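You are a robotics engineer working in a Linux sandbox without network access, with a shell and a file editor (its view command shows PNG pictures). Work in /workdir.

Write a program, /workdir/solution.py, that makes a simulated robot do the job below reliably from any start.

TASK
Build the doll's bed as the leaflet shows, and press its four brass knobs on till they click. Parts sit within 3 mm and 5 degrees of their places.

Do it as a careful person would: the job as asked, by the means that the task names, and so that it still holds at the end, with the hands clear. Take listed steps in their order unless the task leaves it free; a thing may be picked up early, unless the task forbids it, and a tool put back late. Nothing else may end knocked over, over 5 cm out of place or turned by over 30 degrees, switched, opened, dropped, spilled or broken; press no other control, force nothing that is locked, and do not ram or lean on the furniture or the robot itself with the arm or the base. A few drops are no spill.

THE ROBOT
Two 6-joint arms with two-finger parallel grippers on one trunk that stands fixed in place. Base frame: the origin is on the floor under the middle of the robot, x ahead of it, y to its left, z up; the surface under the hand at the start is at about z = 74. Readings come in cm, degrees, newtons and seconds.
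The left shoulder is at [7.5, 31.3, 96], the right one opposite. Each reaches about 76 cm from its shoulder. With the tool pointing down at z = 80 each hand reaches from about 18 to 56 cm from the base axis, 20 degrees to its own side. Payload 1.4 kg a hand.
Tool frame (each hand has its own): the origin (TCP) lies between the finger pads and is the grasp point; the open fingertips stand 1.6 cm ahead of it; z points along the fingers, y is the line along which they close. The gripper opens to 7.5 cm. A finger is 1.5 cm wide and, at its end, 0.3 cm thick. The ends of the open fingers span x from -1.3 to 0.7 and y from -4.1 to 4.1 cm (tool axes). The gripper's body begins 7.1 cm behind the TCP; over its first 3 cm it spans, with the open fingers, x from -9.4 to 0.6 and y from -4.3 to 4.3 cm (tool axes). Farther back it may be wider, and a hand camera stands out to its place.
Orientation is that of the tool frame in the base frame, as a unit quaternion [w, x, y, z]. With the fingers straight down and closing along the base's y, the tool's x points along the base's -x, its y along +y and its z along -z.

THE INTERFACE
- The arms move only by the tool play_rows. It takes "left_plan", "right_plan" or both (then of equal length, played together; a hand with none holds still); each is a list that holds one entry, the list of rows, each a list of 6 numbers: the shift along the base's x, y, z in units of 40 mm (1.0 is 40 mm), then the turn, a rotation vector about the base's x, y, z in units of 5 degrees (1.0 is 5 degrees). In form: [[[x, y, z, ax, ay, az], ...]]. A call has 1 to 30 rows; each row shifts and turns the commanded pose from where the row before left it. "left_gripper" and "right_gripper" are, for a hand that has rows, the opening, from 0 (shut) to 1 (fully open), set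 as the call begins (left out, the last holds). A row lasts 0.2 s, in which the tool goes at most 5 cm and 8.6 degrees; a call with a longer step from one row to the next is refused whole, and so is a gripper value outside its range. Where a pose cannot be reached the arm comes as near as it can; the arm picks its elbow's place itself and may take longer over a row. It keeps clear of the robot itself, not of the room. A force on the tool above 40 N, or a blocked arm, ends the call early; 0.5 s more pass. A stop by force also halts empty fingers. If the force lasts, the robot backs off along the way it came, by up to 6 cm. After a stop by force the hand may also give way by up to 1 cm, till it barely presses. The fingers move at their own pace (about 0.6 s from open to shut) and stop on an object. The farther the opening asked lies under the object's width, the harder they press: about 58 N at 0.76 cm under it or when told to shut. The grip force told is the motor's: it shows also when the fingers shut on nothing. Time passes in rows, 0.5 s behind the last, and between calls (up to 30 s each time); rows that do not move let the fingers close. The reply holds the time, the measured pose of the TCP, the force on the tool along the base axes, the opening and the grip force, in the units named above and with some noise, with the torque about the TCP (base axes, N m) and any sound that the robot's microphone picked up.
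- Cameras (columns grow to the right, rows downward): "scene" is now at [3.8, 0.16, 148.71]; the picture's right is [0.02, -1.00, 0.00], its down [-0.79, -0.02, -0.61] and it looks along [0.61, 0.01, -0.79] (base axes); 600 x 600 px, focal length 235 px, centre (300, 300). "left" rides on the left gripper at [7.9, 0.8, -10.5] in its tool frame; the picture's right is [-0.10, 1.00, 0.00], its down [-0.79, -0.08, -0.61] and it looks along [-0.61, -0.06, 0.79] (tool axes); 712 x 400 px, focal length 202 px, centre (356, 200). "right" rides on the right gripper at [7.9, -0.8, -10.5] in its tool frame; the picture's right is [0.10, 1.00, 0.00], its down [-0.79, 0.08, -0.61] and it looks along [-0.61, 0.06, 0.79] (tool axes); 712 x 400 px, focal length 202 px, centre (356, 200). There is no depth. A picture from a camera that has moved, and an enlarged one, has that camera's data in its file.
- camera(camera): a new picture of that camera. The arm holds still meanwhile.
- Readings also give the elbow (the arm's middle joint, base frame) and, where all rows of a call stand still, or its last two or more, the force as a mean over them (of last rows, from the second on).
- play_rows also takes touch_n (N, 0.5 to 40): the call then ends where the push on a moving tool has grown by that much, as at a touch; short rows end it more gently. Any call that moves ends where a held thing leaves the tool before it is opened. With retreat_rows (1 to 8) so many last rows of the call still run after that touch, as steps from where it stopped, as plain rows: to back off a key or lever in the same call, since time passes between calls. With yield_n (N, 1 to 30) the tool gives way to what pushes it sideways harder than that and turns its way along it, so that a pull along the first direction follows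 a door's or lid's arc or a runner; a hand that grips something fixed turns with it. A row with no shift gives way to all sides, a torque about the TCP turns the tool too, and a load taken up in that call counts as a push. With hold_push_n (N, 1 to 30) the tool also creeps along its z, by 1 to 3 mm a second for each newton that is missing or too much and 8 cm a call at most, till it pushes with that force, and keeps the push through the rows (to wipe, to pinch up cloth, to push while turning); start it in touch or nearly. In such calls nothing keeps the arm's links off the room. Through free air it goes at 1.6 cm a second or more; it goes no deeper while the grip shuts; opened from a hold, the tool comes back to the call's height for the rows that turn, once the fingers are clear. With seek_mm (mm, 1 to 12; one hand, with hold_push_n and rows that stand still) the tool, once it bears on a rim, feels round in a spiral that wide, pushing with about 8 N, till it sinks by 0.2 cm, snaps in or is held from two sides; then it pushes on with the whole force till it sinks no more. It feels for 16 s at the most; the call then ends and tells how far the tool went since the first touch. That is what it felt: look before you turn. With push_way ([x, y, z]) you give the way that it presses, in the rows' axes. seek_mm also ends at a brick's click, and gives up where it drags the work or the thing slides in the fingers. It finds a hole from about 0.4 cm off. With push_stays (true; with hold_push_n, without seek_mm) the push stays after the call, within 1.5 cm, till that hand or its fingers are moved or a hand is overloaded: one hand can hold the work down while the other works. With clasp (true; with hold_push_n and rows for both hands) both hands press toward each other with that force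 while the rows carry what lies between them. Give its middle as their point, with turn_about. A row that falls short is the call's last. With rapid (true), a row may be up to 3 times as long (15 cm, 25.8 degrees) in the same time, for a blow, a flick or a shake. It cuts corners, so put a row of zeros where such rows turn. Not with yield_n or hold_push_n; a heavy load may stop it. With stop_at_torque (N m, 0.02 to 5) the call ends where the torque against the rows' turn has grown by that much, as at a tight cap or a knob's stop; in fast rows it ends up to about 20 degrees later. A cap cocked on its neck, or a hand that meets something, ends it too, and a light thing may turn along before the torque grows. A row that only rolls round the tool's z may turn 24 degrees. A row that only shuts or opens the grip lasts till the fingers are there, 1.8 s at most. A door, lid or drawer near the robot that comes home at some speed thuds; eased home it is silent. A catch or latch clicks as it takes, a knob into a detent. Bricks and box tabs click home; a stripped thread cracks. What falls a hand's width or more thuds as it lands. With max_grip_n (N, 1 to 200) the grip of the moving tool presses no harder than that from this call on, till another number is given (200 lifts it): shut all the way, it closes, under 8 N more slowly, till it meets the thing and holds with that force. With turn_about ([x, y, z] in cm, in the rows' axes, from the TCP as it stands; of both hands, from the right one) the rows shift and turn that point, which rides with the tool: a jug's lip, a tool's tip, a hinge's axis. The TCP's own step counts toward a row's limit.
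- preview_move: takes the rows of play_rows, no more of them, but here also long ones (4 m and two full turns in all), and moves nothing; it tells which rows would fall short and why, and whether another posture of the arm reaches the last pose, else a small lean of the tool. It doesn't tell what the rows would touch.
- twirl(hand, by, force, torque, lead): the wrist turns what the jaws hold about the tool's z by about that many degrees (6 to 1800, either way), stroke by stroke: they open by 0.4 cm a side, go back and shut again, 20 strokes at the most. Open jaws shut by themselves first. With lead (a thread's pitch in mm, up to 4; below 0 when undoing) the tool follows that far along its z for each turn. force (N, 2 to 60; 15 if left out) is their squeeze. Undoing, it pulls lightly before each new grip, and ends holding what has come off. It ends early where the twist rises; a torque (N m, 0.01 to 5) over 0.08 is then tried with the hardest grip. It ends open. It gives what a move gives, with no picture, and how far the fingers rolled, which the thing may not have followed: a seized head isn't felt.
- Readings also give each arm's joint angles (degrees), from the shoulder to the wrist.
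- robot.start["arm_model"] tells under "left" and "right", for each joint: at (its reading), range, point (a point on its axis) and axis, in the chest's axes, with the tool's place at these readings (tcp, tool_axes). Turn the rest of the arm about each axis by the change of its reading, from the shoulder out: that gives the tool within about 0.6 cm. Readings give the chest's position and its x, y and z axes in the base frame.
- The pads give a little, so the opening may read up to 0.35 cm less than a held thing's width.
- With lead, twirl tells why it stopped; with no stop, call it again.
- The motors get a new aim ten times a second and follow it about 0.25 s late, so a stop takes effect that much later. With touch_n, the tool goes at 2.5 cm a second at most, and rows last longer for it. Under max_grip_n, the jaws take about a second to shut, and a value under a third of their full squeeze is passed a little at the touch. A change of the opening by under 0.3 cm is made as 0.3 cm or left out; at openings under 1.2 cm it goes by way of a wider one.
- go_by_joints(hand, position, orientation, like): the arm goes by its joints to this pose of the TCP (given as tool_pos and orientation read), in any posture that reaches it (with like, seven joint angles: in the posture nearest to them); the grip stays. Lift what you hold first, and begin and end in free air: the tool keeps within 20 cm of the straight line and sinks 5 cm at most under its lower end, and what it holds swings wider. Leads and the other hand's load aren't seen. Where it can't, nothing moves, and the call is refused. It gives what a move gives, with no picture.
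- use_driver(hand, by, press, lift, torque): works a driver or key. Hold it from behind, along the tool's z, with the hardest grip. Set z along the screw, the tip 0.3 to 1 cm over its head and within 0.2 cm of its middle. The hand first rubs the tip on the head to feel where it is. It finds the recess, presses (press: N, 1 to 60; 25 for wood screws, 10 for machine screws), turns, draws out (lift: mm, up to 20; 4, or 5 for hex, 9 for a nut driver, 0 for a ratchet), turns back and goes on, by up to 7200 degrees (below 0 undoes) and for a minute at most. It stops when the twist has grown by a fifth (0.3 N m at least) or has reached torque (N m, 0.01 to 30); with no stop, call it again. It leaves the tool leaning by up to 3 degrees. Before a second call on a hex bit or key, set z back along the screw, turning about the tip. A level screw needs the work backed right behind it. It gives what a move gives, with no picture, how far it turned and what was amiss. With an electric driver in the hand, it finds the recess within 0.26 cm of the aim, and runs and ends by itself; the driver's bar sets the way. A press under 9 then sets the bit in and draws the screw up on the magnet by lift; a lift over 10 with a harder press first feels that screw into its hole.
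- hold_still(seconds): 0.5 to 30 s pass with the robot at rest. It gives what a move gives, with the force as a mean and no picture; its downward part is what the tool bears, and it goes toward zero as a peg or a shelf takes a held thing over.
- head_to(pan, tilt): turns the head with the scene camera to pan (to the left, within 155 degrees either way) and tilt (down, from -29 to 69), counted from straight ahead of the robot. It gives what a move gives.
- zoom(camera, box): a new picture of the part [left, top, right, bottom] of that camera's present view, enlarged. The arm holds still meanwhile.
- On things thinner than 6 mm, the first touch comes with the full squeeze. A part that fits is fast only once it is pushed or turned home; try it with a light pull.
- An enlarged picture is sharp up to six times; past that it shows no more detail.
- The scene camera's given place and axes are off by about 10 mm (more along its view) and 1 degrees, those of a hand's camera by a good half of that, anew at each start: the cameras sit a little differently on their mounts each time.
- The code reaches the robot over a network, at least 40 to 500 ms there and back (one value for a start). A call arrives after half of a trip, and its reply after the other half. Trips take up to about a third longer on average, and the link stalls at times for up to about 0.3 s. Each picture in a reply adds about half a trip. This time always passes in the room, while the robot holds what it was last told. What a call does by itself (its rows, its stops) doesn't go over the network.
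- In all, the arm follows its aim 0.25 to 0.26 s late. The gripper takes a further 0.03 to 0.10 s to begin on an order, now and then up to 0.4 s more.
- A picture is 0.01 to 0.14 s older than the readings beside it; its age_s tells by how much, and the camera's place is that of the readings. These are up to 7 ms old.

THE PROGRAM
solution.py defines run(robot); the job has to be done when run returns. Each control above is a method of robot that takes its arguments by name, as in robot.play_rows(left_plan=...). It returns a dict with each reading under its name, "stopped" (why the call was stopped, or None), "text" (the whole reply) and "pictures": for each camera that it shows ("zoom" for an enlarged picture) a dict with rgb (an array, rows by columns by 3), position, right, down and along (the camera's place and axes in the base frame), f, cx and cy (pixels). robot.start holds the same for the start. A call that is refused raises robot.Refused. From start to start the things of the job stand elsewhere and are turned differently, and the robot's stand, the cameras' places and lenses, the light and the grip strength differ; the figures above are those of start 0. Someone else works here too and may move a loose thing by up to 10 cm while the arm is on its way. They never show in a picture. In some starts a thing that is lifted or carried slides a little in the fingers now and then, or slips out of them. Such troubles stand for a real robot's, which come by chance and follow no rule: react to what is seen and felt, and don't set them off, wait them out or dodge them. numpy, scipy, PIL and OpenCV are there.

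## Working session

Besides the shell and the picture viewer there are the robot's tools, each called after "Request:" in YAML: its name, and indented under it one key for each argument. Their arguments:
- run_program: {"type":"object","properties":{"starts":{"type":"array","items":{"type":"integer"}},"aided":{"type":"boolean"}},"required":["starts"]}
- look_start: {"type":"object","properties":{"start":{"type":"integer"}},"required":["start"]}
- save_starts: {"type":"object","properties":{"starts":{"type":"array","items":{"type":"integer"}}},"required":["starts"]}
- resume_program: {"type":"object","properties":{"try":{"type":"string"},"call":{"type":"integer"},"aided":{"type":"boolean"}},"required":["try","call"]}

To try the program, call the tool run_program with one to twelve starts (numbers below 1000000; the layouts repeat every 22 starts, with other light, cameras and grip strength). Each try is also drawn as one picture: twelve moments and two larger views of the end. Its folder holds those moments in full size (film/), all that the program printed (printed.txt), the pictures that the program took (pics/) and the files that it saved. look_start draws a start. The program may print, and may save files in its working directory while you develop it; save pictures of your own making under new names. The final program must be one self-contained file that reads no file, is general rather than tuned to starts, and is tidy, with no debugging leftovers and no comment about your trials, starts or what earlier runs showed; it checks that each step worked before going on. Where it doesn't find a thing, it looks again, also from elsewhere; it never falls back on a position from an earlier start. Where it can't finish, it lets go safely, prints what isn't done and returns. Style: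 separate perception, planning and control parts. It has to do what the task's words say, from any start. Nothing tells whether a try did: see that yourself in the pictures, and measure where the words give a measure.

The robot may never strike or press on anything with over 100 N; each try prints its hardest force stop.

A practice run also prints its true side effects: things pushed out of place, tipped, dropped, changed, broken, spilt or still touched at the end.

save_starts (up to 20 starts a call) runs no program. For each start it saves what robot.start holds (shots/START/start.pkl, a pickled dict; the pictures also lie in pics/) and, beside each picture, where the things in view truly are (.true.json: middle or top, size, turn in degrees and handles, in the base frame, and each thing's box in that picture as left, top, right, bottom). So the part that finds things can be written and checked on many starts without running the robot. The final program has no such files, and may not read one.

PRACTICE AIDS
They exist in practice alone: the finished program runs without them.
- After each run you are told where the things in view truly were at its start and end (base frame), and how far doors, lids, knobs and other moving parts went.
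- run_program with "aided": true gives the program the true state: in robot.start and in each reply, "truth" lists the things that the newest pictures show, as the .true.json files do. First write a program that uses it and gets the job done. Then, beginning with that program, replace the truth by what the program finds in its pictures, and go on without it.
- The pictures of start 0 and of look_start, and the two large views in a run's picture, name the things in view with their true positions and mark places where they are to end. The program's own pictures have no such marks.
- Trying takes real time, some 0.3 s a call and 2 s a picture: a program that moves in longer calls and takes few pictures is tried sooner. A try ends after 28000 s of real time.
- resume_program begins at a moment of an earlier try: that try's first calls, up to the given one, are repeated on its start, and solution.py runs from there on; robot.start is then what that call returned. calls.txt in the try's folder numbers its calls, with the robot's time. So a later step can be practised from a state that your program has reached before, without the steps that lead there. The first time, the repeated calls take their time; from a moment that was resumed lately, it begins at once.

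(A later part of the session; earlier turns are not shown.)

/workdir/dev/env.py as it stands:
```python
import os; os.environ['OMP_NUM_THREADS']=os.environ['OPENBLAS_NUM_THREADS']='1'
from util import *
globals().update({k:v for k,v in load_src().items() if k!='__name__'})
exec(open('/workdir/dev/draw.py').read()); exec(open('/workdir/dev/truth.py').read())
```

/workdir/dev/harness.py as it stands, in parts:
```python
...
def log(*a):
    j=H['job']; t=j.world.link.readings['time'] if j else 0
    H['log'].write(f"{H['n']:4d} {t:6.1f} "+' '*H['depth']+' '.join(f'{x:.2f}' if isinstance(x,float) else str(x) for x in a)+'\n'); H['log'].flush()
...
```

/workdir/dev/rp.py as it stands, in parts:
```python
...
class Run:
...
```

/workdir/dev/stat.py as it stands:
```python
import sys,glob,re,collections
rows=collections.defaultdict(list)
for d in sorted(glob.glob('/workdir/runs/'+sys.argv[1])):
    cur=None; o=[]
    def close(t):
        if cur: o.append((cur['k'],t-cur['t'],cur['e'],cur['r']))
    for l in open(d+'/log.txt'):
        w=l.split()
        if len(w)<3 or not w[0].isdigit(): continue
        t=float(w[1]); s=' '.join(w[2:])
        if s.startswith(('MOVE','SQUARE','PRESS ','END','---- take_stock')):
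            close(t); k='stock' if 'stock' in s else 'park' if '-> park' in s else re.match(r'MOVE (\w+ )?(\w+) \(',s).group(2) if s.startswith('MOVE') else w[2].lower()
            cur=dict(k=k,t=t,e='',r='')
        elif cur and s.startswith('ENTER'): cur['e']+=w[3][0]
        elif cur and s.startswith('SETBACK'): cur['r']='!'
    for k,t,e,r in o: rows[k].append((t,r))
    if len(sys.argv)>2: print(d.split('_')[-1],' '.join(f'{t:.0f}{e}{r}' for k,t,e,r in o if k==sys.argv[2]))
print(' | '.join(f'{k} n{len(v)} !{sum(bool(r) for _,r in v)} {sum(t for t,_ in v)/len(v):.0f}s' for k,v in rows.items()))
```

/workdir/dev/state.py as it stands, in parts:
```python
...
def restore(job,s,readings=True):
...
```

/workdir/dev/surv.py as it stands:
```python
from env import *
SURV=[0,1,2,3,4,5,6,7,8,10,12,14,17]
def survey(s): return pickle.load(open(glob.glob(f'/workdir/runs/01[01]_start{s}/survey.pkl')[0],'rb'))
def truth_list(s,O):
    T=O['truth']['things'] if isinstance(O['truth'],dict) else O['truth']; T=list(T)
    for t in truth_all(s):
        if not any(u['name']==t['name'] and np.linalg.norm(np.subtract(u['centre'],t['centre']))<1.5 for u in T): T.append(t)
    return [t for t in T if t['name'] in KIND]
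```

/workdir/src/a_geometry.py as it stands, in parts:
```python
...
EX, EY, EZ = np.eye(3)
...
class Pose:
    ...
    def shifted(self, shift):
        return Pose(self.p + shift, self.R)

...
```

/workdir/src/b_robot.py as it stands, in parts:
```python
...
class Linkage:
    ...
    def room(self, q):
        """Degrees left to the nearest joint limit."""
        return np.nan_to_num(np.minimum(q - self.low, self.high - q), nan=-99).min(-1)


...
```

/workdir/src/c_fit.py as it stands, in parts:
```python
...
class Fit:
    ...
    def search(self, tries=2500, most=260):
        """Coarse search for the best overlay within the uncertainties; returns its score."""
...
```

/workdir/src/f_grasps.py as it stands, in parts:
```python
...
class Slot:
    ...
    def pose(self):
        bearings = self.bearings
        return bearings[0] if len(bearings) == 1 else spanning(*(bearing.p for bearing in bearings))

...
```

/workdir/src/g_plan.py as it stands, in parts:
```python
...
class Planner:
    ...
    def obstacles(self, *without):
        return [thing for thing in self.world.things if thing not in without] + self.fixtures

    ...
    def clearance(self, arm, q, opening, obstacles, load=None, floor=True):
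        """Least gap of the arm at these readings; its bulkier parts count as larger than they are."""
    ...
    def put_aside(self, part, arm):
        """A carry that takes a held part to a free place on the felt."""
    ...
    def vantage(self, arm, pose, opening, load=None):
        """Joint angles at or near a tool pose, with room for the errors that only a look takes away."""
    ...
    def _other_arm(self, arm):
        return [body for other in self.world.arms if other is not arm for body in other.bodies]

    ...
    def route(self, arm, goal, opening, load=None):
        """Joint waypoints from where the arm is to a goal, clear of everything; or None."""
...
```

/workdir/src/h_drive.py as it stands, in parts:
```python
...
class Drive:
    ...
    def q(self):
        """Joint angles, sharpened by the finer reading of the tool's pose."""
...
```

```bash
cd /workdir; sed -n 140,263p src/a_geometry.py; sed -n 60,213p src/b_robot.py; cat dev/mock.py | head -90
```

```text
class Solid:
    """A union of convex pieces, with points along those edges that a camera can see.

    `lines` are edges drawn on its faces, `bulk` a few boxes that enclose it, and `veil` is
    the margin within which it counts as hiding what lies behind it.
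    """

    def __init__(self, pieces, lines=(), bulk=None, spacing=0.08, sharp=30.0, veil=0.0):
        self.pieces, self.veil = pieces, veil
        self.corners = np.vstack(pieces)
        self.low, self.high = self.corners.min(0), self.corners.max(0)
        self.centre = (self.low + self.high) / 2
        self.radius = norm(self.high - self.low) / 2
        self.bulk = np.array([(b.min(0), b.max(0)) for b in bulk or [self.corners]])
        self.balls = np.vstack([self._fill(low, high) for low, high in self.bulk])
        hulls = [ConvexHull(piece) for piece in pieces]
        planes = [np.unique(hull.equations.round(6) + 0.0, axis=0) for hull in hulls]
        self.planes = np.vstack(planes)
        self.first_plane = np.cumsum([0] + [len(p) for p in planes[:-1]])
        rows = [row for hull in hulls for row in self._hull_edges(hull, spacing)]
        edges = self._creases(np.vstack(rows))
        drawn = [self._sample(np.array(a), np.array(b), np.array(n), np.array(n), spacing)
                 for a, b, n in lines]
        edges = np.vstack([edges] + drawn)
        self.points, self.tangents, self.normals_a, self.normals_b = np.split(edges, 4, axis=1)
        bend = np.sum(self.normals_a * self.normals_b, 1)
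        self.sharp = (bend < np.cos(np.radians(sharp))) | (bend > 0.99999)
        foot = self.points - np.sum(self.points * self.tangents, 1)[:, None] * self.tangents
        lines = np.c_[foot + 0.0013, np.abs(self.tangents)].round(2)
        self.lines = np.unique(lines, axis=0, return_inverse=True)[1].ravel()

    @staticmethod
    def _fill(low, high):
        """Balls (x, y, z, radius) that roughly fill a box."""
        radius = max((high - low).min() / 2, 0.6, (high - low).max() / 30)
        counts = np.maximum(np.round((high - low) / (2 * radius)), 1).astype(int)
        steps = [low[a] + (np.arange(counts[a]) + 0.5) / counts[a] * (high - low)[a] for a in range(3)]
        return np.array([(*point, radius) for point in itertools.product(*steps)])

    @staticmethod
    def _sample(a, b, normal_a, normal_b, spacing):
        count = max(1, int(round(norm(b - a) / spacing)))
        points = a + (np.arange(count)[:, None] + 0.5) / count * (b - a)
        return np.c_[points, np.tile(np.r_[unit(b - a), normal_a, normal_b], (count, 1))]

    def _hull_edges(self, hull, spacing):
        normals = hull.equations[:, :3]
        for i, neighbours in enumerate(hull.neighbors):
            for k, j in enumerate(neighbours):
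                if j > i and normals[i] @ normals[j] < 0.9995:
                    a, b = hull.points[np.delete(hull.simplices[i], k)]
                    yield self._sample(a, b, normals[i], normals[j], spacing)

    def _creases(self, edges):
        """Drops the seams between pieces; inner corners count as lines on a face."""
        points, tangents, first, second = np.split(edges, 4, axis=1)
        angle = (np.arange(24) + 0.37) * np.pi / 12
        ring = (np.cos(angle)[:, None, None] * first
                + np.sin(angle)[:, None, None] * cross(tangents, first))
        inside = np.array([self.depth(points + 0.02 * way) > 0 for way in ring])
        own = (np.sum(ring * first, 2) < 0) & (np.sum(ring * second, 2) < 0)
        filled = inside.sum(0)
        alone = filled == own.sum(0)
        keep = alone | ((np.abs(filled - 12) > 1) & (filled < 22))
        outward = unit(np.sum(ring * ~inside[..., None], 0))
        edges = np.c_[points, tangents, np.where(alone[:, None], first, outward),
                      np.where(alone[:, None], second, outward)]
        return edges[keep]

    def box(self, margin=0.0):
        return box(*np.c_[self.low - margin, self.high + margin].ravel())

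    def depth(self, points):
        """How deep points lie in the solid; below zero outside."""
        height = points @ self.planes[:, :3].T + self.planes[:, 3]
        return -np.maximum.reduceat(height, self.first_plane, axis=1).min(1)

    def hides(self, points, eye, grow=-0.015):
        """Whether the solid, grown by a margin, lies between the eye and each point."""
        rays = eye - points
        offset = self.centre - points
        share = np.clip(np.sum(offset * rays, 1) / np.sum(rays * rays, 1), 0, 1)
        near = np.linalg.norm(offset - share[:, None] * rays, axis=1) < self.radius + abs(grow)
        hidden = np.zeros(len(points), bool)
        if near.any():
            height = points[near] @ self.planes[:, :3].T + self.planes[:, 3] - grow
            slope = rays[near] @ self.planes[:, :3].T
            slope = np.where(np.abs(slope) < 1e-9, 1e-9, slope)
            meets = -height / slope
            enter = np.maximum.reduceat(np.where(slope < 0, meets, 0), self.first_plane, axis=1)
            leave = np.minimum.reduceat(np.where(slope > 0, meets, 1), self.first_plane, axis=1)
            hidden[near] = (np.maximum(enter, 0) < np.minimum(leave, 1)).any(1)
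        return hidden


class Frame:
    """A pose that may ride on another frame; a frame with a solid is a body."""

    def __init__(self, local, parent=None, solid=None):
        self.local, self.parent, self.solid = local, parent, solid

    @property
    def pose(self):
        return self.local if self.parent is None else self.parent.pose @ self.local

    def place(self, pose, parent=None):
        self.parent = parent
        self.local = pose if parent is None else parent.pose.inv @ pose

    def rides_on(self, frame):
        return self is frame or (self.parent is not None and self.parent.rides_on(frame))


def box_gaps(points, bodies):
    """Distance from each point to the nearest of the boxes that enclose these bodies."""
    flat = np.reshape(points, (-1, 3)).astype(np.float32)
    gaps = np.full(len(flat), 50.0, np.float32)
    for body in bodies:
        pose = body.pose
        local = (flat - pose.p.astype(np.float32)) @ pose.R.astype(np.float32)
        for low, high in body.solid.bulk.astype(np.float32):
            outside = np.maximum(np.maximum(low - local, local - high), 0)
            np.minimum(gaps, np.einsum("na,na->n", outside, outside) ** 0.5, out=gaps)
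    return gaps.reshape(np.shape(points)[:-1])

def gripper_balls(opening):
    finger = FINGER_BALLS + (0, opening / 2, 0, 0)
    return np.vstack([finger, finger * (1, -1, 1, 1), PALM_BALLS])


def spin(axis, degrees):
    """Rotation matrices about axis 0, 1 or 2 for an array of angles."""
    c, s = np.cos(np.radians(degrees)), np.sin(np.radians(degrees))
    a, b = (axis + 1) % 3, (axis + 2) % 3
    R = np.zeros(np.shape(degrees) + (3, 3))
    R[..., axis, axis], R[..., a, a], R[..., b, b], R[..., a, b], R[..., b, a] = 1, c, c, -s, s
    return R


class Linkage:
    """Kinematics of one arm. Joint angles count from the upright pose, alike for both arms."""

    AXES = (2, 1, 1, 1, 0, 2)
    LINKS = np.array([(2, 0, 0), (0, 0, 26.4), (-6, 0, 24.5), (0, 0, 7.4), (0, 0, 0), (4.4, 0, 16.63)])
    LISTED = [0, 1, 3, 4, 5, 6]
    UPRIGHT = np.array([0, 0, 0, 0, 90, 0])
    STRAIGHTEST_ELBOW = 22.0

    def __init__(self, model, chest):
        self.base = np.r_[model["point"][0][:2], model["point"][1][2]] + np.round(chest, 1)
        mirror = np.sign(model["axis"][0][2])
        self.signs = np.array([mirror, 1, 1, 1, mirror, mirror])
        ends = (np.array(model["range"])[self.LISTED].T - self.UPRIGHT) * self.signs
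        self.low, self.high = ends.min(0), ends.max(0)
        self.low[2] = self.STRAIGHTEST_ELBOW

    def from_reading(self, angles):
        return (np.array(angles)[self.LISTED] - self.UPRIGHT) * self.signs

    def chain(self, q):
        """Places of the six joints and the TCP, and the axes of the six links."""
        q = np.asarray(q, float)
        places, axes, R = [np.broadcast_to(self.base, q.shape[:-1] + (3,))], [], np.eye(3)
        for j in range(6):
            R = R @ spin(self.AXES[j], q[..., j])
            axes.append(R)
            places.append(places[-1] + R @ self.LINKS[j])
        return places, axes

    def pose(self, q):
        places, axes = self.chain(q)
        return Pose(places[-1], axes[-1])

    def jacobian(self, q):
        """Shift (cm) and turn (radians) of the tool for a degree of each joint."""
        places, axes = self.chain(q)
        ways = np.array([R[:, k] for R, k in zip(axes, self.AXES)])
        return np.radians(np.c_[cross(ways, places[-1] - np.array(places[:-1])), ways].T)

    def levers(self, q):
        """How much the hand's weight bears on the four middle joints, about 1 for a usual load."""
        places, axes = self.chain(q)
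        weight = (places[4] + places[6]) / 2
        return np.stack([cross(weight - places[j], -EZ + 0 * weight)[..., None, :]
                         @ axes[j][..., self.AXES[j], None] / reach
                         for j, reach in ((1, 30), (2, 30), (3, 15), (4, 15))], -1)[..., 0, 0, :]

    def solve(self, p, R):
        """Joint angles, elbow up, for one tool pose or many; NaN where it is too far."""
        wrist = p - R @ self.LINKS[5] - self.base
        heading = np.degrees(np.arctan2(wrist[..., 1], wrist[..., 0]))
        R = spin(2, -heading) @ R
        side = -np.arcsin(np.clip(R[..., 1, 2], -1, 1))
        roll = np.arctan2(R[..., 1, 0], R[..., 1, 1])
        pitch = (np.arctan2(R[..., 0, 2], R[..., 2, 2]) + 1) % (2 * np.pi) - 1
        out = np.hypot(wrist[..., 0], wrist[..., 1]) - self.LINKS[0, 0] - self.LINKS[3, 2] * np.sin(pitch)
        up = wrist[..., 2] - self.LINKS[3, 2] * np.cos(pitch)
        upper, fore = norm(self.LINKS[1]), norm(self.LINKS[2])
        cosine = (out ** 2 + up ** 2 - upper ** 2 - fore ** 2) / (2 * upper * fore)
        bend = np.arccos(np.where(np.abs(cosine) <= 1, cosine, np.nan))
        shoulder = np.arctan2(out, up) - np.arctan2(fore * np.sin(bend), upper + fore * np.cos(bend))
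        elbow = bend - np.arctan2(self.LINKS[2, 0], self.LINKS[2, 2])
        rest = np.degrees([shoulder, elbow, pitch - shoulder - elbow, side, roll])
        return np.stack([heading, *rest], -1)

    def room(self, q):
        """Degrees left to the nearest joint limit."""
        return np.nan_to_num(np.minimum(q - self.low, self.high - q), nan=-99).min(-1)


class Calibration:
    """Tracks how far an arm truly stands from its readings, as a Kalman filter.

    The state holds six joint offsets, the sag of four joints under the arm's weight, a shift of
    the base, and six joint errors that hold only near the pose of the last look.
    """

    SPREAD = np.r_[np.full(6, 2.0), np.full(4, 0.8), 1.4, 1.4, 0.4, 0.15, 0.15, 0.15, 0.3, 0.3, 0.3]
    DRIFT = 0.012
    NEAR = 70.0
    LOCAL = slice(13, 19)

    def __init__(self, linkage):
        self.linkage = linkage
        self.x = np.zeros(len(self.SPREAD))
        self.P = np.diag(self.SPREAD ** 2)
        self.looked_at = np.zeros(6)

    def _kept(self, q):
        return np.exp(-np.linalg.norm(q - self.looked_at, axis=-1) / self.NEAR)

    def error(self, q):
        """True joint angles less the read ones."""
        error = self.x[:6] + self._kept(q)[..., None] * self.x[self.LOCAL]
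        error[..., 1:5] += self.x[6:10] * self.linkage.levers(q)
        return error

    @property
    def shift(self):
        return self.x[10:13]

    def chain(self, q):
        places, axes = self.linkage.chain(q + self.error(q))
        return [place + self.shift for place in places], axes

    def pose(self, q):
        places, axes = self.chain(q)
        return Pose(places[-1], axes[-1])

    def solve(self, p, R):
        """The readings at which the tool truly has this pose."""
        true = self.linkage.solve(p - self.shift, R)
        return true - self.error(true - self.error(true))

    def _predict(self, q):
        kept, scale = self._kept(q), np.ones(len(self.x))
        scale[self.LOCAL] = kept
        fresh = np.full(len(self.x), self.DRIFT ** 2 * (1 - kept))
        fresh[self.LOCAL] = self.SPREAD[self.LOCAL] ** 2 * (1 - kept ** 2 + 0.03)
        J = self.linkage.jacobian(q + self.error(q))
        H = np.c_[J, J[:, 1:5] * self.linkage.levers(q), np.eye(6, 3), J]
        return self.x * scale, self.P * np.outer(scale, scale) + np.diag(fresh), H

    def doubt(self, q):
        """Uncertainty of the tool's pose, as a basis for `Fit`."""
        _, P, H = self._predict(q)
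        return np.linalg.cholesky(H @ P @ H.T + 1e-12 * np.eye(6))

    def learn(self, q, pose, covariance):
        """Takes in a fitted tool pose; the covariance is in units of `doubt`."""
        doubt, expected = self.doubt(q), self.pose(q)
        x, P, H = self._predict(q)
        gain = P @ np.linalg.solve(doubt, H).T
        self.x, self.looked_at = x, q.copy()
        for _ in range(2):
            self.x = self.x + gain @ np.linalg.solve(doubt, expected.twist_to(pose))
            expected = self.pose(q)
        self.P = P - gain @ (np.eye(6) - covariance) @ gain.T
"""Runs solution.py (with harness) on a kinematic mock with blind, trusting perception."""
import sys,os; sys.path.insert(0,'/workdir/dev')
import dry as D, numpy as np, pickle, json
s=int(sys.argv[1]); os.makedirs('/tmp/mock',exist_ok=True); os.chdir('/tmp/mock')
G={'__name__':'sol'}; exec(compile(open('/workdir/solution.py').read(),'/workdir/solution.py','exec'),G); globals().update(G)
st=pickle.load(open(f'/workdir/shots/{s}/start.pkl','rb')); rng=np.random.default_rng(0)
class Mock:
    Refused=RuntimeError
    def __init__(m):
        m.start=st; m.r={k:v for k,v in st.items() if k not in('pictures','arm_model')}; m.L={h:Linkage(st['arm_model'][h],st['chest position']) for h in('left','right')}
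        m.q={h:L.from_reading(st[h+'_joint angles']) for h,L in m.L.items()}; m.cmd={h:m.L[h].pose(m.q[h]) for h in m.L}
    def to(m,h,pose):
        m.cmd[h]=pose; a=m.L[h].solve(pose.p,pose.R); assert np.isfinite(a).all(),'unreachable aim'
        F=Drive.FRICTION+Drive.FRICTION_BY_LOAD*np.abs(np.r_[0,m.L[h].levers(m.q[h]),0])+rng.normal(size=6)*Drive.SCATTER*.7; a=a-Drive.DROOP; m.q[h]=np.clip(m.q[h],a-F,a+F)
    def rep(m,dt,**k):
        m.r['time']+=dt
        for h,L in m.L.items():
            p=L.pose(m.q[h]); x,y,z,w=Rotation.from_matrix(p.R).as_quat(); a=np.zeros(7); a[L.LISTED]=m.q[h]*L.signs+L.UPRIGHT
            m.r.update({h+'_tool_pos':p.p.round(2),h+'_orientation':[w,x,y,z],h+'_joint angles':a.round(1)})
        return {**m.r,'text':'','stopped':None,**k}
    def go_by_joints(m,hand,position,orientation):
        w,x,y,z=orientation; m.to(hand,Pose(position,Rotation.from_quat([x,y,z,w]).as_matrix())); return m.rep(1)
    def play_rows(m,**k):
        h='left' if 'left_plan' in k else 'right'; rows=k[h+'_plan'][0]; assert len(rows)<=30
        for r in np.array(rows):
            assert norm(r[:3])*4<=5 and norm(r[3:])*5<=8.6,r
            m.to(h,Pose(m.cmd[h].p+r[:3]*4,rot_vec(np.radians(r[3:]*5))@m.cmd[h].R))
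        if h+'_gripper' in k: m.r[h+'_width']=k[h+'_gripper']*7.5 or m.width
        return m.rep(.2*len(rows)+.7,text='heard: snap' if m.pressing else '')
    def camera(m,camera): return m.rep(.2,pictures={camera:dict(st['pictures'][camera])})
    def zoom(m,camera,box):
        p=dict(st['pictures'][camera]); H_,W_=p['rgb'].shape[:2]; assert 0<=box[0]<box[2]<=W_ and 0<=box[1]<box[3]<=H_,box
        z=W_/(box[2]-box[0]); p.update(f=p['f']*z,cx=(p['cx']-box[0])*z,cy=(p['cy']-box[1])*z); return m.rep(.2,pictures={'zoom':p})
M=Mock(); M.pressing=False; M.last=np.zeros(6)
Fit.quality=lambda s,b=None:1.; Fit.search=lambda s,**k:1.
def refine(s,r=None): s.covariance=np.eye(len(s.x))*.1; return s
Fit.refine=refine; Finder.identify=Finder.weigh=lambda s,k,p,*a:(1.,p); Finder.find=lambda *a,**k:[]; G['felt_colour']=lambda *a:np.zeros(3)
def first_survey(W):
    T=D.true_world(s); W.board.local=Pose(T.board.pose.p,T.board.pose.R); W.parts=[Part(p.kind,Pose(p.pose.p,p.pose.R)) for p in T.parts]; W.holder=Part('holder',Pose(T.holder.pose.p,T.holder.pose.R)); return True
World.first_survey=first_survey; World.survey=lambda W:None
oc=Hand._close_on
def cl(h,part,grasp,pick): M.width=grasp.width; oc(h,part,grasp,pick)
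Hand._close_on=cl
ob=Drive.bearing_down
def bd(d,q,n): M.pressing=n>12; return ob(d,q,n)*0
Drive.bearing_down=bd; og=Drive.grip
def gr(d,o): M.pressing=False; return og(d,o)
Drive.grip=gr; op=Hand.press
def pr(h,c): M.width=2.2; op(h,c)
Hand.press=pr; oc2=World.confirm
def cf(W,part,slot,arm):
    r=oc2(W,part,slot,arm)
    if slot.name in('slat 5','far knob of the short end') and r: e=H['job'].planner.slots[1].part; e.local=e.local@Pose((.3,0,0))
    return r
World.confirm=cf
G['run'](M)
```

```bash
cd /workdir; ls runs | tail -20; cat dev/b.sh dev/build.sh; for k in slat rail knob 'short end' 'tall end' 'tall panel' 'short panel'; do echo "$k: v1 $(grep -h 'FIT#[0-9]* v1 ' runs/014_*/log.txt | grep -o "| $k [0-9.]*,[0-9.]* q[0-9.]*" | sed 's/.* q//' | sort | tr '\n' ' ')"; done; python - <<'E'
import glob,re,collections,numpy as np
Q=collections.defaultdict(list)
for f in glob.glob('/workdir/runs/014_*/log.txt'):
    L=open(f).read().split('\n'); first=False
    for i,l in enumerate(L):
        if ' MOVE ' in l and 'park' not in l: first=True
        m=re.search(r'\| (slat|rail|knob|short end|tall end|tall panel|short panel) ([\d.]+),([\d.]+) q([\d.]+)/(\d+)',l)
        if m and first and 'FIT#' in l and ' v1 ' not in l: Q[m[1]].append((float(m[4]),float(m[2]),float(m[3]))); first=False
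for k,v in Q.items():
    v=np.array(v); print(k,len(v),'q',np.sort(v[:,0])[[0,1,2,len(v)//2]],'shift',np.sort(v[:,1])[[len(v)//2,-3,-2,-1]],'turn',np.sort(v[:,2])[[len(v)//2,-3,-2,-1]])
E
python dev/stat.py '014_*' | tail -30
```

```text
013_start1
013_start2
013_start3
013_start4
013_start7
013_start8
013_start9
014_start10
014_start11
014_start13
014_start19
014_start22
014_start24
014_start25
014_start31
014_start4
014_start5
014_start7
014_start8
015_start0
#!/bin/bash
cd /workdir; rm -f dev/STOP; dev/build.sh dev/state.py dev/harness.py "$@"
#!/bin/bash
# usage: build.sh [extra.py ...]  -> solution.py
cd /workdir; cat src/*.py "$@" > solution.py; python -c "import ast;ast.parse(open('solution.py').read())"; wc -l solution.py
slat: v1 0.37 0.41 0.82 0.83 0.84 0.85 0.85 0.85 0.86 0.87 0.87 0.88 0.89 0.89 0.90 0.91 0.91 0.91 0.92 0.92 
rail: v1 0.81 0.82 0.85 0.86 0.86 0.86 0.87 0.87 0.87 0.88 0.88 0.88 0.88 0.89 0.89 0.89 0.90 0.90 
knob: v1 0.70 0.70 0.76 0.80 0.81 0.83 0.83 0.83 0.84 0.84 0.85 0.85 0.85 0.85 0.86 0.86 0.86 0.86 0.86 0.86 0.86 0.87 0.87 0.87 0.87 0.88 0.88 0.88 0.88 0.89 0.89 0.89 0.89 0.89 0.90 0.90 0.90 0.91 0.91 0.91 0.92 0.92 
short end: v1 0.86 
tall end: v1 
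tall panel: v1 0.76 
short panel: v1 
tall end 12 q [0.76 0.85 0.86 0.87] shift [0.19 0.29 0.48 0.71] turn [0.5 0.6 0.6 1.5]
short end 12 q [0.81 0.83 0.83 0.84] shift [0.14 0.2  0.22 0.22] turn [0.4 0.4 0.5 0.5]
rail 36 q [0.53 0.82 0.84 0.89] shift [0.12 0.51 0.65 0.68] turn [0.5 2.8 3.2 4. ]
slat 46 q [0.58 0.84 0.85 0.9 ] shift [0.18 0.67 0.7  0.98] turn [0.6 2.1 2.9 6.6]
tall panel 7 q [0.62 0.83 0.86 0.87] shift [0.28 0.38 0.41 0.72] turn [1.  1.5 1.6 2.1]
short panel 6 q [0.75 0.81 0.81 0.84] shift [0.24 0.24 0.43 0.77] turn [0.8 0.8 2.8 2.8]
knob 14 q [0.71 0.75 0.75 0.85] shift [0.13 0.26 0.32 0.39] turn [5.5 8.6 8.9 9.5]
park n74 !5 29s | end n24 !0 42s | stock n50 !15 26s | rail n36 !14 178s | square n35 !1 33s | slat n55 !12 54s | panel n13 !3 67s | knob n22 !8 41s | press n15 !1 24s
```

```bash
cd /workdir; cat dev/rp.py | head -60; cat dev/state.py; grep -n "SETBACK\|----" runs/014_start4/log.txt | tail -12
```

```text
import sys; sys.path.insert(0,'/workdir/dev')
from env import *
exec(open('/workdir/dev/state.py').read())
class Run:
    def __init__(s,name):
        s.d='/workdir/runs/'+name; s.st=pickle.load(open(s.d+'/start.pkl','rb')); s.R=records(s.d); s.job=Job(FakeRobot(s.st)); s.W=s.job.world
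        s.files=[f for f in sorted(glob.glob(s.d+'/pics/*.png'),key=lambda f:int(os.path.basename(f).split('_')[0])) if not os.path.basename(f).startswith('000')]
        s.cams={'scene':s.W.scene,**{a.side:a.camera for a in s.W.arms}}; s.fits={r['k']:r for r in s.R if r['t']=='fit'}
    def view(s,cam,i,meta=None): return View({**load_pic(s.files[i]),**(meta or {})},s.cams[cam])
    def at(s,k,when='before'):
        r=s.fits[k]; restore(s.job,r[when]); W=s.W; arm={a.side:a for a in W.arms}.get(r['arm'])
        return [s.view(*v) for v in r['views'] if v[1] is not None],arm,{(W.bed if t=='bed' else W.parts[t]):b for t,b in r['suspects'].items() if t is not None and when=='before'}
    def draw(s,V,scale=1): return [overlay(v,s.W.things+[s.W.board],s.W.screens,4,scale) for v in V]
if __name__=='__main__':
    r=Run(sys.argv[1]); ims=[]
    for k in sys.argv[2:]:
        k,*sel=k.split(':'); V,a,S=r.at(int(k.rstrip('b')),'before' if k[-1]=='b' else 'after'); ims+=r.draw([V[int(i)] for i in sel] if sel else V)
    sheet(ims,2 if len(ims)!=3 else 3,'/tmp/l.png')
import pickle,time,traceback,os,json,glob
def _P(p): return (p.p.copy(),p.R.copy())
def snap(job):
    W=job.world; tags={id(W.bed):'bed',**{id(a.tool):a.side for a in W.arms},**{id(p):k for k,p in enumerate(W.parts)}}
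    def part(p): return dict(kind=p.kind,local=_P(p.local),parent=tags.get(id(p.parent)),doubt=p.doubt)
    idx=lambda p: W.parts.index(p) if p in W.parts else None
    cams={id(W.scene):'scene',**{id(a.camera):a.side for a in W.arms}}
    S=job.planner.slots
    return dict(scene=_P(W.scene.local),board=_P(W.board.local),bed=_P(W.bed.local),felt={cams[id(k)]:v for k,v in W.felt.items()},
        readings={k:v for k,v in W.link.readings.items() if k not in('pictures','arm_model')},clicked=[S.index(s) for s in job.clicked],
        arms=[dict(cam=_P(a.camera.local),x=a.calibration.x.copy(),P=a.calibration.P.copy(),at=a.calibration.looked_at.copy(),aim=a.drive.aim.copy(),adrift=a.drive.adrift,lead=(a.drive.lasting.copy(),a.drive.passing.copy(),a.drive.learnt_at.copy()),
                   load=idx(job.hands[a].load),grasp=job.hands[a].grasp and (_P(job.hands[a].grasp.local),job.hands[a].grasp.width)) for a in W.arms],
        parts=[part(p) for p in W.parts],holder=W.holder and part(W.holder),site=S and _P(S[0].pose@Pose((0,-END_SPACING/2,0))),slots=[idx(s.part) for s in S])
def restore(job,s,readings=True):
    W=job.world; cams={'scene':W.scene,**{a.side:a.camera for a in W.arms}}
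    def part(d):
        p=Part(d['kind'],Pose(*d['local'])); p.doubt=d['doubt']; return p
    W.scene.local,W.board.local,W.bed.local=(Pose(*s[k]) for k in('scene','board','bed')); W.felt={cams[k]:v for k,v in s['felt'].items()}
    if readings: W.link.readings={**W.link.readings,**s['readings']}
    W.parts=[part(d) for d in s['parts']]; W.holder=s['holder'] and part(s['holder'])
    tags={'bed':W.bed,None:None,**{a.side:a.tool for a in W.arms},**dict(enumerate(W.parts))}
    for p,d in zip(W.parts,s['parts']): p.parent=tags[d['parent']]
    for a,d in zip(W.arms,s['arms']):
        a.camera.local=Pose(*d['cam']); c=a.calibration; c.x,c.P,c.looked_at=d['x'].copy(),d['P'].copy(),d['at'].copy(); a.drive.aim=d['aim']; a.drive.adrift=d.get('adrift',False)
        if isinstance(d['lead'],tuple): a.drive.lasting,a.drive.passing,a.drive.learnt_at=d['lead']
        h=job.hands[a]; h.load=None if d['load'] is None else W.parts[d['load']]; h.grasp=d['grasp'] and Grasp(Pose(*d['grasp'][0]),d['grasp'][1],0)
    if s['site']:
        job.planner.slots=bed_slots(Pose(*s['site']))
        for sl,k in zip(job.planner.slots,s['slots']):
            if k is not None: sl.part=W.parts[k]; sl.part.slot=sl
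        job.clicked={job.planner.slots[k] for k in s.get('clicked',[])}
    W.update()
class FakeRobot:
    Refused=RuntimeError
    def __init__(s,st): s.start=st
def records(d):
    out=[]
    with open(d+'/rec.pkl','rb') as f:
        while True:
            try: out.append(pickle.load(f))
            except Exception: return out
292: 287  318.0 ---- square short end
319: 310  346.9 ---- fill near rail
342: 325  381.1 ---- fill near rail
433: 418  471.3   SETBACK the near rail isn't in its place
434: 418  471.3 ---- take_stock
439: 424  482.8 ---- fill near rail
1042:1048 1002.1   SETBACK the near rail doesn't go in
1043:1048 1002.1 ---- take_stock
1044:1048 1002.1  SETBACK no way is clear
1045:1048 1002.1 ---- take_stock
1046:1048 1002.1  SETBACK no way is clear
1048:1049 1008.5 SETBACK no way is clear
```

```bash
cd /workdir; cat > /tmp/a.py <<'E'
import sys; sys.path.insert(0,'/workdir/dev')
from rp import *
np.set_printoptions(precision=2,suppress=True,linewidth=200)
r=Run('014_start4'); st=[x for x in r.R if x['t']=='step'][-1]['state']; restore(r.job,st)
J=r.job; P=J.planner
for arm,h in J.hands.items():
    if h.load is not None:
        print(arm.side,arm.q,h.load.local.p,h.load.pose.p,h.load.pose.tilt)
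        c=P.put_aside(h.load,arm); print(c.cost,c.release.p,c.release.yaw)
        tool=c.release.shifted(EZ*5)@h.load.local.inv
        g=P.vantage(arm,tool,arm.opening,h.load); print('goal',g,arm.linkage.room(g))
        print(P.route(arm,g,arm.opening,h.load))
        obs=P.obstacles(h.load)
        print(P.clearance(arm,np.array([arm.q,g]),arm.opening,obs,h.load), P.clearance(arm,np.array([arm.q,g]),arm.opening,P._other_arm(arm),h.load))
    else: print('other',arm.q)
E
python /tmp/a.py; sed -n 1,60p dev/rail.py
```

```text
other [ -7.62   2.42 127.89  29.46  62.02  19.11]
right [ 33.38  27.04  96.64  53.08 -12.08 -61.01] [ 0.06 -0.01  2.2 ] [37.27 -9.96 84.53] 3.2416283383537583
inf [59.69 -2.55 74.9 ] -98.29164664442088
goal [nan nan nan nan nan nan] -99.0
import sys,re,numpy as np
run,a,b=sys.argv[1],int(sys.argv[2]),int(sys.argv[3]); mv=len(sys.argv)>4
num=lambda s:[float(x) for x in re.findall(r'-?\d+\.?\d*',s)]
for l in open(f'/workdir/runs/{run}/log.txt'):
    w=l.split()
    if not w[0].isdigit() or not a<=int(w[0])<=b: continue
    t=' '.join(w[2:])
    if t.startswith('study off'):
        G=re.findall(r'\[([^\]]*)\]',t.split(' T[')[0]); g=np.array(num(G[-1])).reshape(-1,3)
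        T=re.findall(r'T\[([^\]]*)\] y(\S+) t(\S+)',t)
        print(w[0],'off',' / '.join(' '.join(f'{x*10:.1f}' for x in r) for r in g),'|',' ; '.join(c.replace(', ',' ')+f' {float(y):.0f}'+(f' t{tt}' if tt!='0' else '') for c,y,tt in T))
    elif t.startswith('mv'):
        if mv:
            d,e=[np.array(num(x)) for x in re.findall(r'\[([^\]]*)\]',t)]
            print('   ',' '.join(f'J{k+1}:{d[k]:.2f}({e[k]:+.2f})' for k in range(6) if abs(d[k])>.03 or abs(e[k])>.1))
    elif t.startswith(('ENTER','SETBACK','CONFIRM','grip','lookout')): print(w[0],t[:70])Traceback (most recent call last):
  File "/tmp/a.py", line 12, in <module>
    print(P.route(arm,g,arm.opening,h.load))
          ~~~~~~~^^^^^^^^^^^^^^^^^^^^^^^^^^
  File "/workdir/src/g_plan.py", line 393, in route
    if all(shortfall(a, b) <= allowed for a, b in legs):
       ~~~^^^^^^^^^^^^^^^^^^^^^^^^^^^^^^^^^^^^^^^^^^^^^
  File "/workdir/src/g_plan.py", line 393, in <genexpr>
    if all(shortfall(a, b) <= allowed for a, b in legs):
           ~~~~~~~~~^^^^^^
  File "/workdir/src/g_plan.py", line 378, in shortfall
    qs = np.linspace(a, b, int(np.abs(b - a).max() / 2) + 2)
                           ~~~^^^^^^^^^^^^^^^^^^^^^^^^^
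ValueError: cannot convert float NaN to integer
```

```bash
cd /workdir; python dev/stat.py '014_*' panel; python dev/stat.py '013_*' panel;  python dev/stat.py '014_*' rail; python dev/stat.py '014_*' knob; python dev/stat.py '014_*' slat | grep -v ' + *$' | head -40
```

```text
start10 
start11 111T! 46T 59T
start13 69T 51T
start19 
start22 
start24 
start25 
start31 113T 71T 32!
start4 
start5 
start7 63T 57T
start8 83! 54T 66FT
park n74 !5 29s | end n24 !0 42s | stock n50 !15 26s | rail n36 !14 178s | square n35 !1 33s | slat n55 !12 54s | panel n13 !3 67s | knob n22 !8 41s | press n15 !1 24s
start0 
start1 88T 62T
start2 
start3 
start4 
start7 
start8 
start9 
park n67 !11 25s | end n15 !1 33s | stock n29 !16 21s | rail n10 !6 117s | slat n5 !0 79s | square n4 !1 27s | panel n2 !0 75s | knob n4 !0 77s | press n4 !0 22s
start10 119TTTT 36! 130TTTT
start11 320TTTFFFFTTTFFFT 174TFTFTT
start13 107TTTT 132TTTT
start19 311TTTTFFFFTTFTT! 80TTTT 344TTTFFFFTTTTTTFFFF! 303TTTFFTTTTT! 172TTFTTT! 102TT!
start22 115TTTFT 90TTTT
start24 138TTTT 326TTTFFTTTT
start25 77TTTT 81TTTT
start31 89TTTT 109TTTT
start4 164TTTTTT 90TTTT! 519TTTFTTFFFFTTFFFF!
start5 231FTTFFFT! 281FTTFFT! 419TTTFFFTTTFFFFTTTFFFF! 226TTTTTTFFFT 384TTTTTFFFTTFTTFFFF! 92TFTTT
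start7 103TTTT 171TTTTTTTT! 48! 101TTTT
start8 106TTFTT 118TTTT
park n74 !5 29s | end n24 !0 42s | stock n50 !15 26s | rail n36 !14 178s | square n35 !1 33s | slat n55 !12 54s | panel n13 !3 67s | knob n22 !8 41s | press n15 !1 24s
start10 
start11 82T 12! 70T 68T 50T
start13 16! 7! 63T 8! 7! 7! 14!
start19 
start22 
start24 
start25 
start31 63T 55T
start4 
start5 
start7 13! 51T 56T 41T
start8 66T 53T 60T 51T
park n74 !5 29s | end n24 !0 42s | stock n50 !15 26s | rail n36 !14 178s | square n35 !1 33s | slat n55 !12 54s | panel n13 !3 67s | knob n22 !8 41s | press n15 !1 24s
start10 105FFT 55T 60T 14! 14! 13! 22!
start11 46T 53T 53T 54T 53T
start13 45T 63T 57T 12! 70FT 120FT
start19 
start22 41T 46T 50T 205FFFFFF! 46T 9! 4! 8!
start24 109FFT 82FT 58T 67T! 52T!
start25 45T 67FT 52T 58T
start31 64T 48T 60T 63T 57T
start4 
start5 51T 48T 47T 57T
start7 69T 74T 55T 54T 53T
start8 41T 49T 9! 48T 65T 46T
park n74 !5 29s | end n24 !0 42s | stock n50 !15 26s | rail n36 !14 178s | square n35 !1 33s | slat n55 !12 54s | panel n13 !3 67s | knob n22 !8 41s | press n15 !1 24s
```

```bash
cd /workdir; ls -t dev | head -8; cat runs/015_start0/printed.txt | head -40; tail -25 runs/015_start0/calls.txt | cut -c1-200; grep -m3 go_by runs/014_start8/calls.txt | cut -c1-250; sed -n 1,6p runs/014_start8/calls.txt | cut -c1-150
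```

```text
sq.py
stat.py
cfg.json
x_drift.py
rail.py
mock.py
dry.py
state.py
ok calls 136 pics 0 real 486 cpu 2
116 186.5 s play_rows
117 188.0 s play_rows
118 189.4 s play_rows
119 190.8 s play_rows
120 192.2 s play_rows
121 193.7 s play_rows
122 195.1 s play_rows
123 196.5 s play_rows
124 197.9 s play_rows
125 199.3 s play_rows
126 200.7 s play_rows
127 202.1 s play_rows
128 203.5 s play_rows
129 205.0 s play_rows
130 206.4 s play_rows
131 208.4 s play_rows
132 210.4 s play_rows
133 210.5 s preview_move
134 210.6 s preview_move
135 211.4 s go_by_joints
136 213.7 s play_rows
137 215.7 s play_rows
138 216.5 s go_by_joints
139 218.5 s play_rows
140 220.5 s play_rows
1 0.9 s go_by_joints
3 4.7 s go_by_joints
899 1035.0 s go_by_joints
1 0.9 s go_by_joints
2 3.9 s play_rows
3 4.7 s go_by_joints
4 7.8 s play_rows
5 7.9 s camera
6 8.3 s zoom
```

```bash
cd /workdir; cat dev/x_drift.py; cut -c1-220 runs/015_start0/log.txt | tail -24
```

```text
def experiment(job,cfg):
    W=job.world; link=W.link; arm=W.arms[0]; d=arm.drive
    q0=np.array([0,38,40,75,0,0.]); d.anchor(d.q-(0,8,0,0,0,0)); d.travel([rest_joints(arm)],FULL_OPENING); d.travel([q0])
    log('pose',fp(d.linkage.pose(q0)))
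    def pv(rows):
        r=link.robot.preview_move(left_plan=[rows]); log('PV',{k:v for k,v in r.items() if k!='text'} if isinstance(r,dict) else '',r['text'] if isinstance(r,dict) else r)
    def measure(tag):
        out=[]
        for s in (1,-1):
            d.play(np.linspace(q0+s*np.array([3,5,5,5,4,4]),q0,5).tolist()+[q0]); out.append(d.q-q0)
        mid=np.mean(out,0); J=d.linkage.jacobian(q0)
        log('MEASURE',tag,'mid',mid,'half',(out[0]-out[1])/2,'mm',(J@mid)[:3]*10,'deg',np.degrees((J@mid)[3:]))
    pv([[0,0,0,0,0,0]]); pv([[.5,0,0,0,0,0]]*12)
    measure('start'); measure('start'); d.anchor(q0-(0,3,0,0,0,0)); measure('anchored')
    rnd=np.random.default_rng(0)
    for rep in range(2):
        for k in range(40):
            d.follow([q0+rnd.choice([-.5,0,.5],6)])
        measure('nudges')
    for k in range(6):
        d.travel([rest_joints(arm)]); d.travel([q0])
    measure('travels')
    for k in range(10):
        d.travel([q0+(0,-8,10,0,0,0)]); d.travel([q0])
    measure('short travels')
    pv([[0,0,0,0,0,0]]); pv([[.5,0,0,0,0,0]]*12)
    d.anchor(q0-(0,3,0,0,0,0)); measure('anchored'); d.anchor(q0); measure('anchored same')
    return 'ok'
 111  182.2 mv l 2 d [-0.06 -8.57 11.83 -1.68  0.49  0.19] e [-0.12 -0.41  0.9  -0.69 -0.46 -0.12]
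 112  183.7 mv l 2 d [  0.12   8.41 -10.9    0.69   0.46   0.12] e [-0.06  0.02 -0.38  1.21  0.09  0.01]
 113  185.1 mv l 2 d [ 0.06 -8.02 10.38 -1.21 -0.09 -0.01] e [-0.01 -0.01  0.21 -0.87  0.11 -0.01]
 114  186.5 mv l 2 d [  0.01   8.01 -10.21   0.87  -0.11   0.01] e [-0.08  0.12 -0.96  0.94  0.09  0.01]
 115  188.0 mv l 2 d [ 0.08 -8.12 10.96 -0.94 -0.09 -0.01] e [ 0.    0.08 -0.22 -0.9   0.04 -0.01]
 116  189.4 mv l 2 d [-0.    7.92 -9.78  0.9  -0.04  0.01] e [ 0.02  0.25 -1.03  0.99  0.1  -0.  ]
 117  190.8 mv l 2 d [-0.02 -8.25 11.03 -0.99 -0.1   0.  ] e [ 0.   -0.18  0.25 -0.95  0.11 -0.01]
 118  192.2 mv l 2 d [ -0.     8.18 -10.25   0.95  -0.11   0.01] e [-0.04  0.09 -0.82  0.79  0.01 -0.02]
 119  193.7 mv l 2 d [ 0.04 -8.09 10.82 -0.79 -0.01  0.02] e [ 0.02 -0.37  0.29 -0.94  0.1  -0.  ]
 120  195.1 mv l 2 d [ -0.02   8.37 -10.29   0.94  -0.1    0.  ] e [-0.03  0.42 -1.31  0.97  0.   -0.01]
 121  196.5 mv l 2 d [ 0.03 -8.42 11.31 -0.97 -0.    0.01] e [ 0.04 -0.18 -0.08 -0.91  0.1  -0.04]
 122  197.9 mv l 2 d [-0.04  8.18 -9.92  0.91 -0.1   0.04] e [-0.01  0.28 -1.03  0.97  0.08  0.1 ]
 123  199.3 mv l 2 d [ 0.01 -8.28 11.03 -0.97 -0.08 -0.1 ] e [-0.01 -0.51  1.12 -0.88  0.01  0.06]
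 124  200.7 mv l 2 d [  0.01   8.51 -11.12   0.88  -0.01  -0.06] e [ 0.06  0.01 -0.01  0.88  0.07  0.08]
 125  202.1 mv l 2 d [-0.06 -8.01 10.01 -0.88 -0.07 -0.08] e [-0.02  0.03 -0.08 -0.81  0.01  0.1 ]
 126  203.5 mv l 2 d [ 0.02  7.97 -9.92  0.81 -0.01 -0.1 ] e [ 0.02  0.42 -0.89  1.11  0.07  0.07]
 127  205.0 mv l 2 d [-0.02 -8.42 10.89 -1.11 -0.07 -0.07] e [-0.05  0.39 -1.09 -0.78  0.01  0.02]
 128  206.4 mv l 2 d [ 0.05  7.61 -8.91  0.78 -0.01 -0.02] e [-0.01  0.64 -1.57  1.22  0.   -0.  ]
 130  210.4 MEASURE short travels mid [-0.12  0.3   0.2   0.   -0.08 -0.17] half [0.3  1.51 0.79 1.18 0.9  0.72] mm [-0.02 -0.94 -3.44] deg [-0.01  0.5   0.06]
 130  210.4 PV {'stopped': None, 'every row is in reach': '', 'truth': [{'name': 'short bed end', 'centre': [53.3, -15.5, 81.5], 'size': [5.2, 19.2, 13.3], 'yaw': 13.0, 'tilt': 0, 'foot_top_z': [74.9, 88.2]}, {'name': 's
 130  210.4 PV {'stopped': None, 'left hand would fall short': 'row 2, 3, 4, 5, 6, 7, 8, 9, 10, 11, 12 (row 2: joint 4 at its end (1 is at the shoulder); short by 2.1 cm and 0.0 degrees; no clear posture reaches the last
 133  215.7 MEASURE anchored mid [-0.04  0.16  0.39 -0.21  0.07 -0.07] half [0.25 1.78 0.29 1.57 0.94 0.83] mm [ 0.22 -0.58 -3.07] deg [-0.09  0.35 -0.01]
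 136  220.5 MEASURE anchored same mid [-0.05 -0.    0.65 -0.26 -0.09 -0.11] half [0.25 1.46 0.64 1.36 0.99 0.82] mm [-0.37 -0.27 -3.05] deg [0.03 0.39 0.09]
 136  220.5 END ok
```

```bash
cd /workdir; grep MEASURE runs/015_start0/log.txt | cut -c1-220
```

```text
   5   12.3 MEASURE start mid [-0.11  0.23  0.15  0.03 -0.09 -0.04] half [0.33 1.18 1.24 1.06 0.92 0.85] mm [-0.09 -0.72 -2.66] deg [ 0.06  0.41 -0.04]
   7   16.5 MEASURE start mid [-0.05  0.32  0.    0.13 -0.06 -0.14] half [0.24 1.79 0.22 1.58 0.96 0.84] mm [-0.08 -0.38 -2.77] deg [-0.01  0.46  0.1 ]
  10   21.5 MEASURE anchored mid [-0.06  0.09  0.45 -0.18  0.11 -0.02] half [0.29 1.69 0.24 1.59 0.97 0.9 ] mm [-0.11 -0.84 -2.87] deg [-0.11  0.37 -0.09]
  52   75.5 MEASURE nudges mid [-0.15  0.02  0.55 -0.27 -0.28 -0.21] half [0.33 1.41 0.84 1.31 1.07 0.82] mm [-0.05 -0.57 -2.67] deg [0.15 0.3  0.17]
  94  129.2 MEASURE nudges mid [-0.08  0.42  0.09 -0.03 -0.14 -0.04] half [0.27 1.39 0.88 1.28 1.05 0.95] mm [ 0.52 -0.31 -3.78] deg [0.1  0.48 0.02]
 108  178.0 MEASURE travels mid [-0.11  0.34 -0.01  0.05 -0.21 -0.17] half [0.37 1.54 0.61 1.37 1.11 0.75] mm [ 0.33 -0.44 -2.68] deg [0.11 0.37 0.14]
 130  210.4 MEASURE short travels mid [-0.12  0.3   0.2   0.   -0.08 -0.17] half [0.3  1.51 0.79 1.18 0.9  0.72] mm [-0.02 -0.94 -3.44] deg [-0.01  0.5   0.06]
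 133  215.7 MEASURE anchored mid [-0.04  0.16  0.39 -0.21  0.07 -0.07] half [0.25 1.78 0.29 1.57 0.94 0.83] mm [ 0.22 -0.58 -3.07] deg [-0.09  0.35 -0.01]
 136  220.5 MEASURE anchored same mid [-0.05 -0.    0.65 -0.26 -0.09 -0.11] half [0.25 1.46 0.64 1.36 0.99 0.82] mm [-0.37 -0.27 -3.05] deg [0.03 0.39 0.09]
```

```bash
cd /workdir; for d in runs/014_*; do grep -h SETBACK $d/log.txt | sed 's/.*SETBACK //' | sort | uniq -c | sed "s|^|${d#runs/014_start} |"; done | awk '{$1=$1};1' | cut -c1-110; cat dev/svy.py | head -40; cat dev/dryall.sh
```

```text
10 1 a pose is out of reach
10 1 the knob left the fingers
10 2 the knob lies otherwise than thought
10 1 the slat isn't where it was
10 3 the slat lies otherwise than thought
11 1 the fingers have no room about the knob
11 1 the tall panel isn't in its place
13 5 the knob isn't where it was
13 1 the knob lies otherwise than thought
13 1 the slat isn't where it was
19 2 a pose is out of reach
19 1 the far rail isn't in its place
19 2 the near rail doesn't go in
22 1 the slat 2 doesn't go in
22 4 the slat lies otherwise than thought
24 4 no slat was within reach
24 1 the slat 2 isn't in its place
25 4 no slat was within reach
31 4 no tall end was within reach
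31 1 the knob lies otherwise than thought
31 1 the short panel or its joint isn't where it should show
31 1 the short panel stuck in its joint
4 3 no way is clear
4 1 the near rail doesn't go in
4 1 the near rail isn't in its place
5 1 a pose is out of reach
5 2 the far rail doesn't go in
5 1 the near rail doesn't go in
7 1 a pose is out of reach
7 4 no knob was within reach
7 1 the knob lies otherwise than thought
7 1 the near rail doesn't go in
8 1 a pose is out of reach
8 1 the slat isn't where it was
from surv import *
def setup(s):
    O=survey(s); cam=Frame(camera_pose(O['pics'][0])); V=[View(O['pics'][0],cam),mosaic(O['pics'],cam)]
    T=truth_list(s,O); b=[t for t in T if t['name']=='green felt board'][0]['centre']
    B=Frame(flat_pose(b[0],b[1],74.9,0),None,SOLIDS['board'])
    f=Fit(V[:1],[B],{cam:freedom(1.2,1.)}); f.search(); f.refine((4,3)); f=Fit(V[1:],[B],{cam:freedom(.4,.3)}); f.refine((10,6,3))
    return O,V,B,T
cd /workdir; (python dev/dry.py 0 1 2 3 4 5 6 7 8 9 > /tmp/o1 2>&1 &  python dev/dry.py 10 11 12 13 14 15 16 17 18 19 > /tmp/o2 2>&1; wait); cat /tmp/o1 /tmp/o2
```

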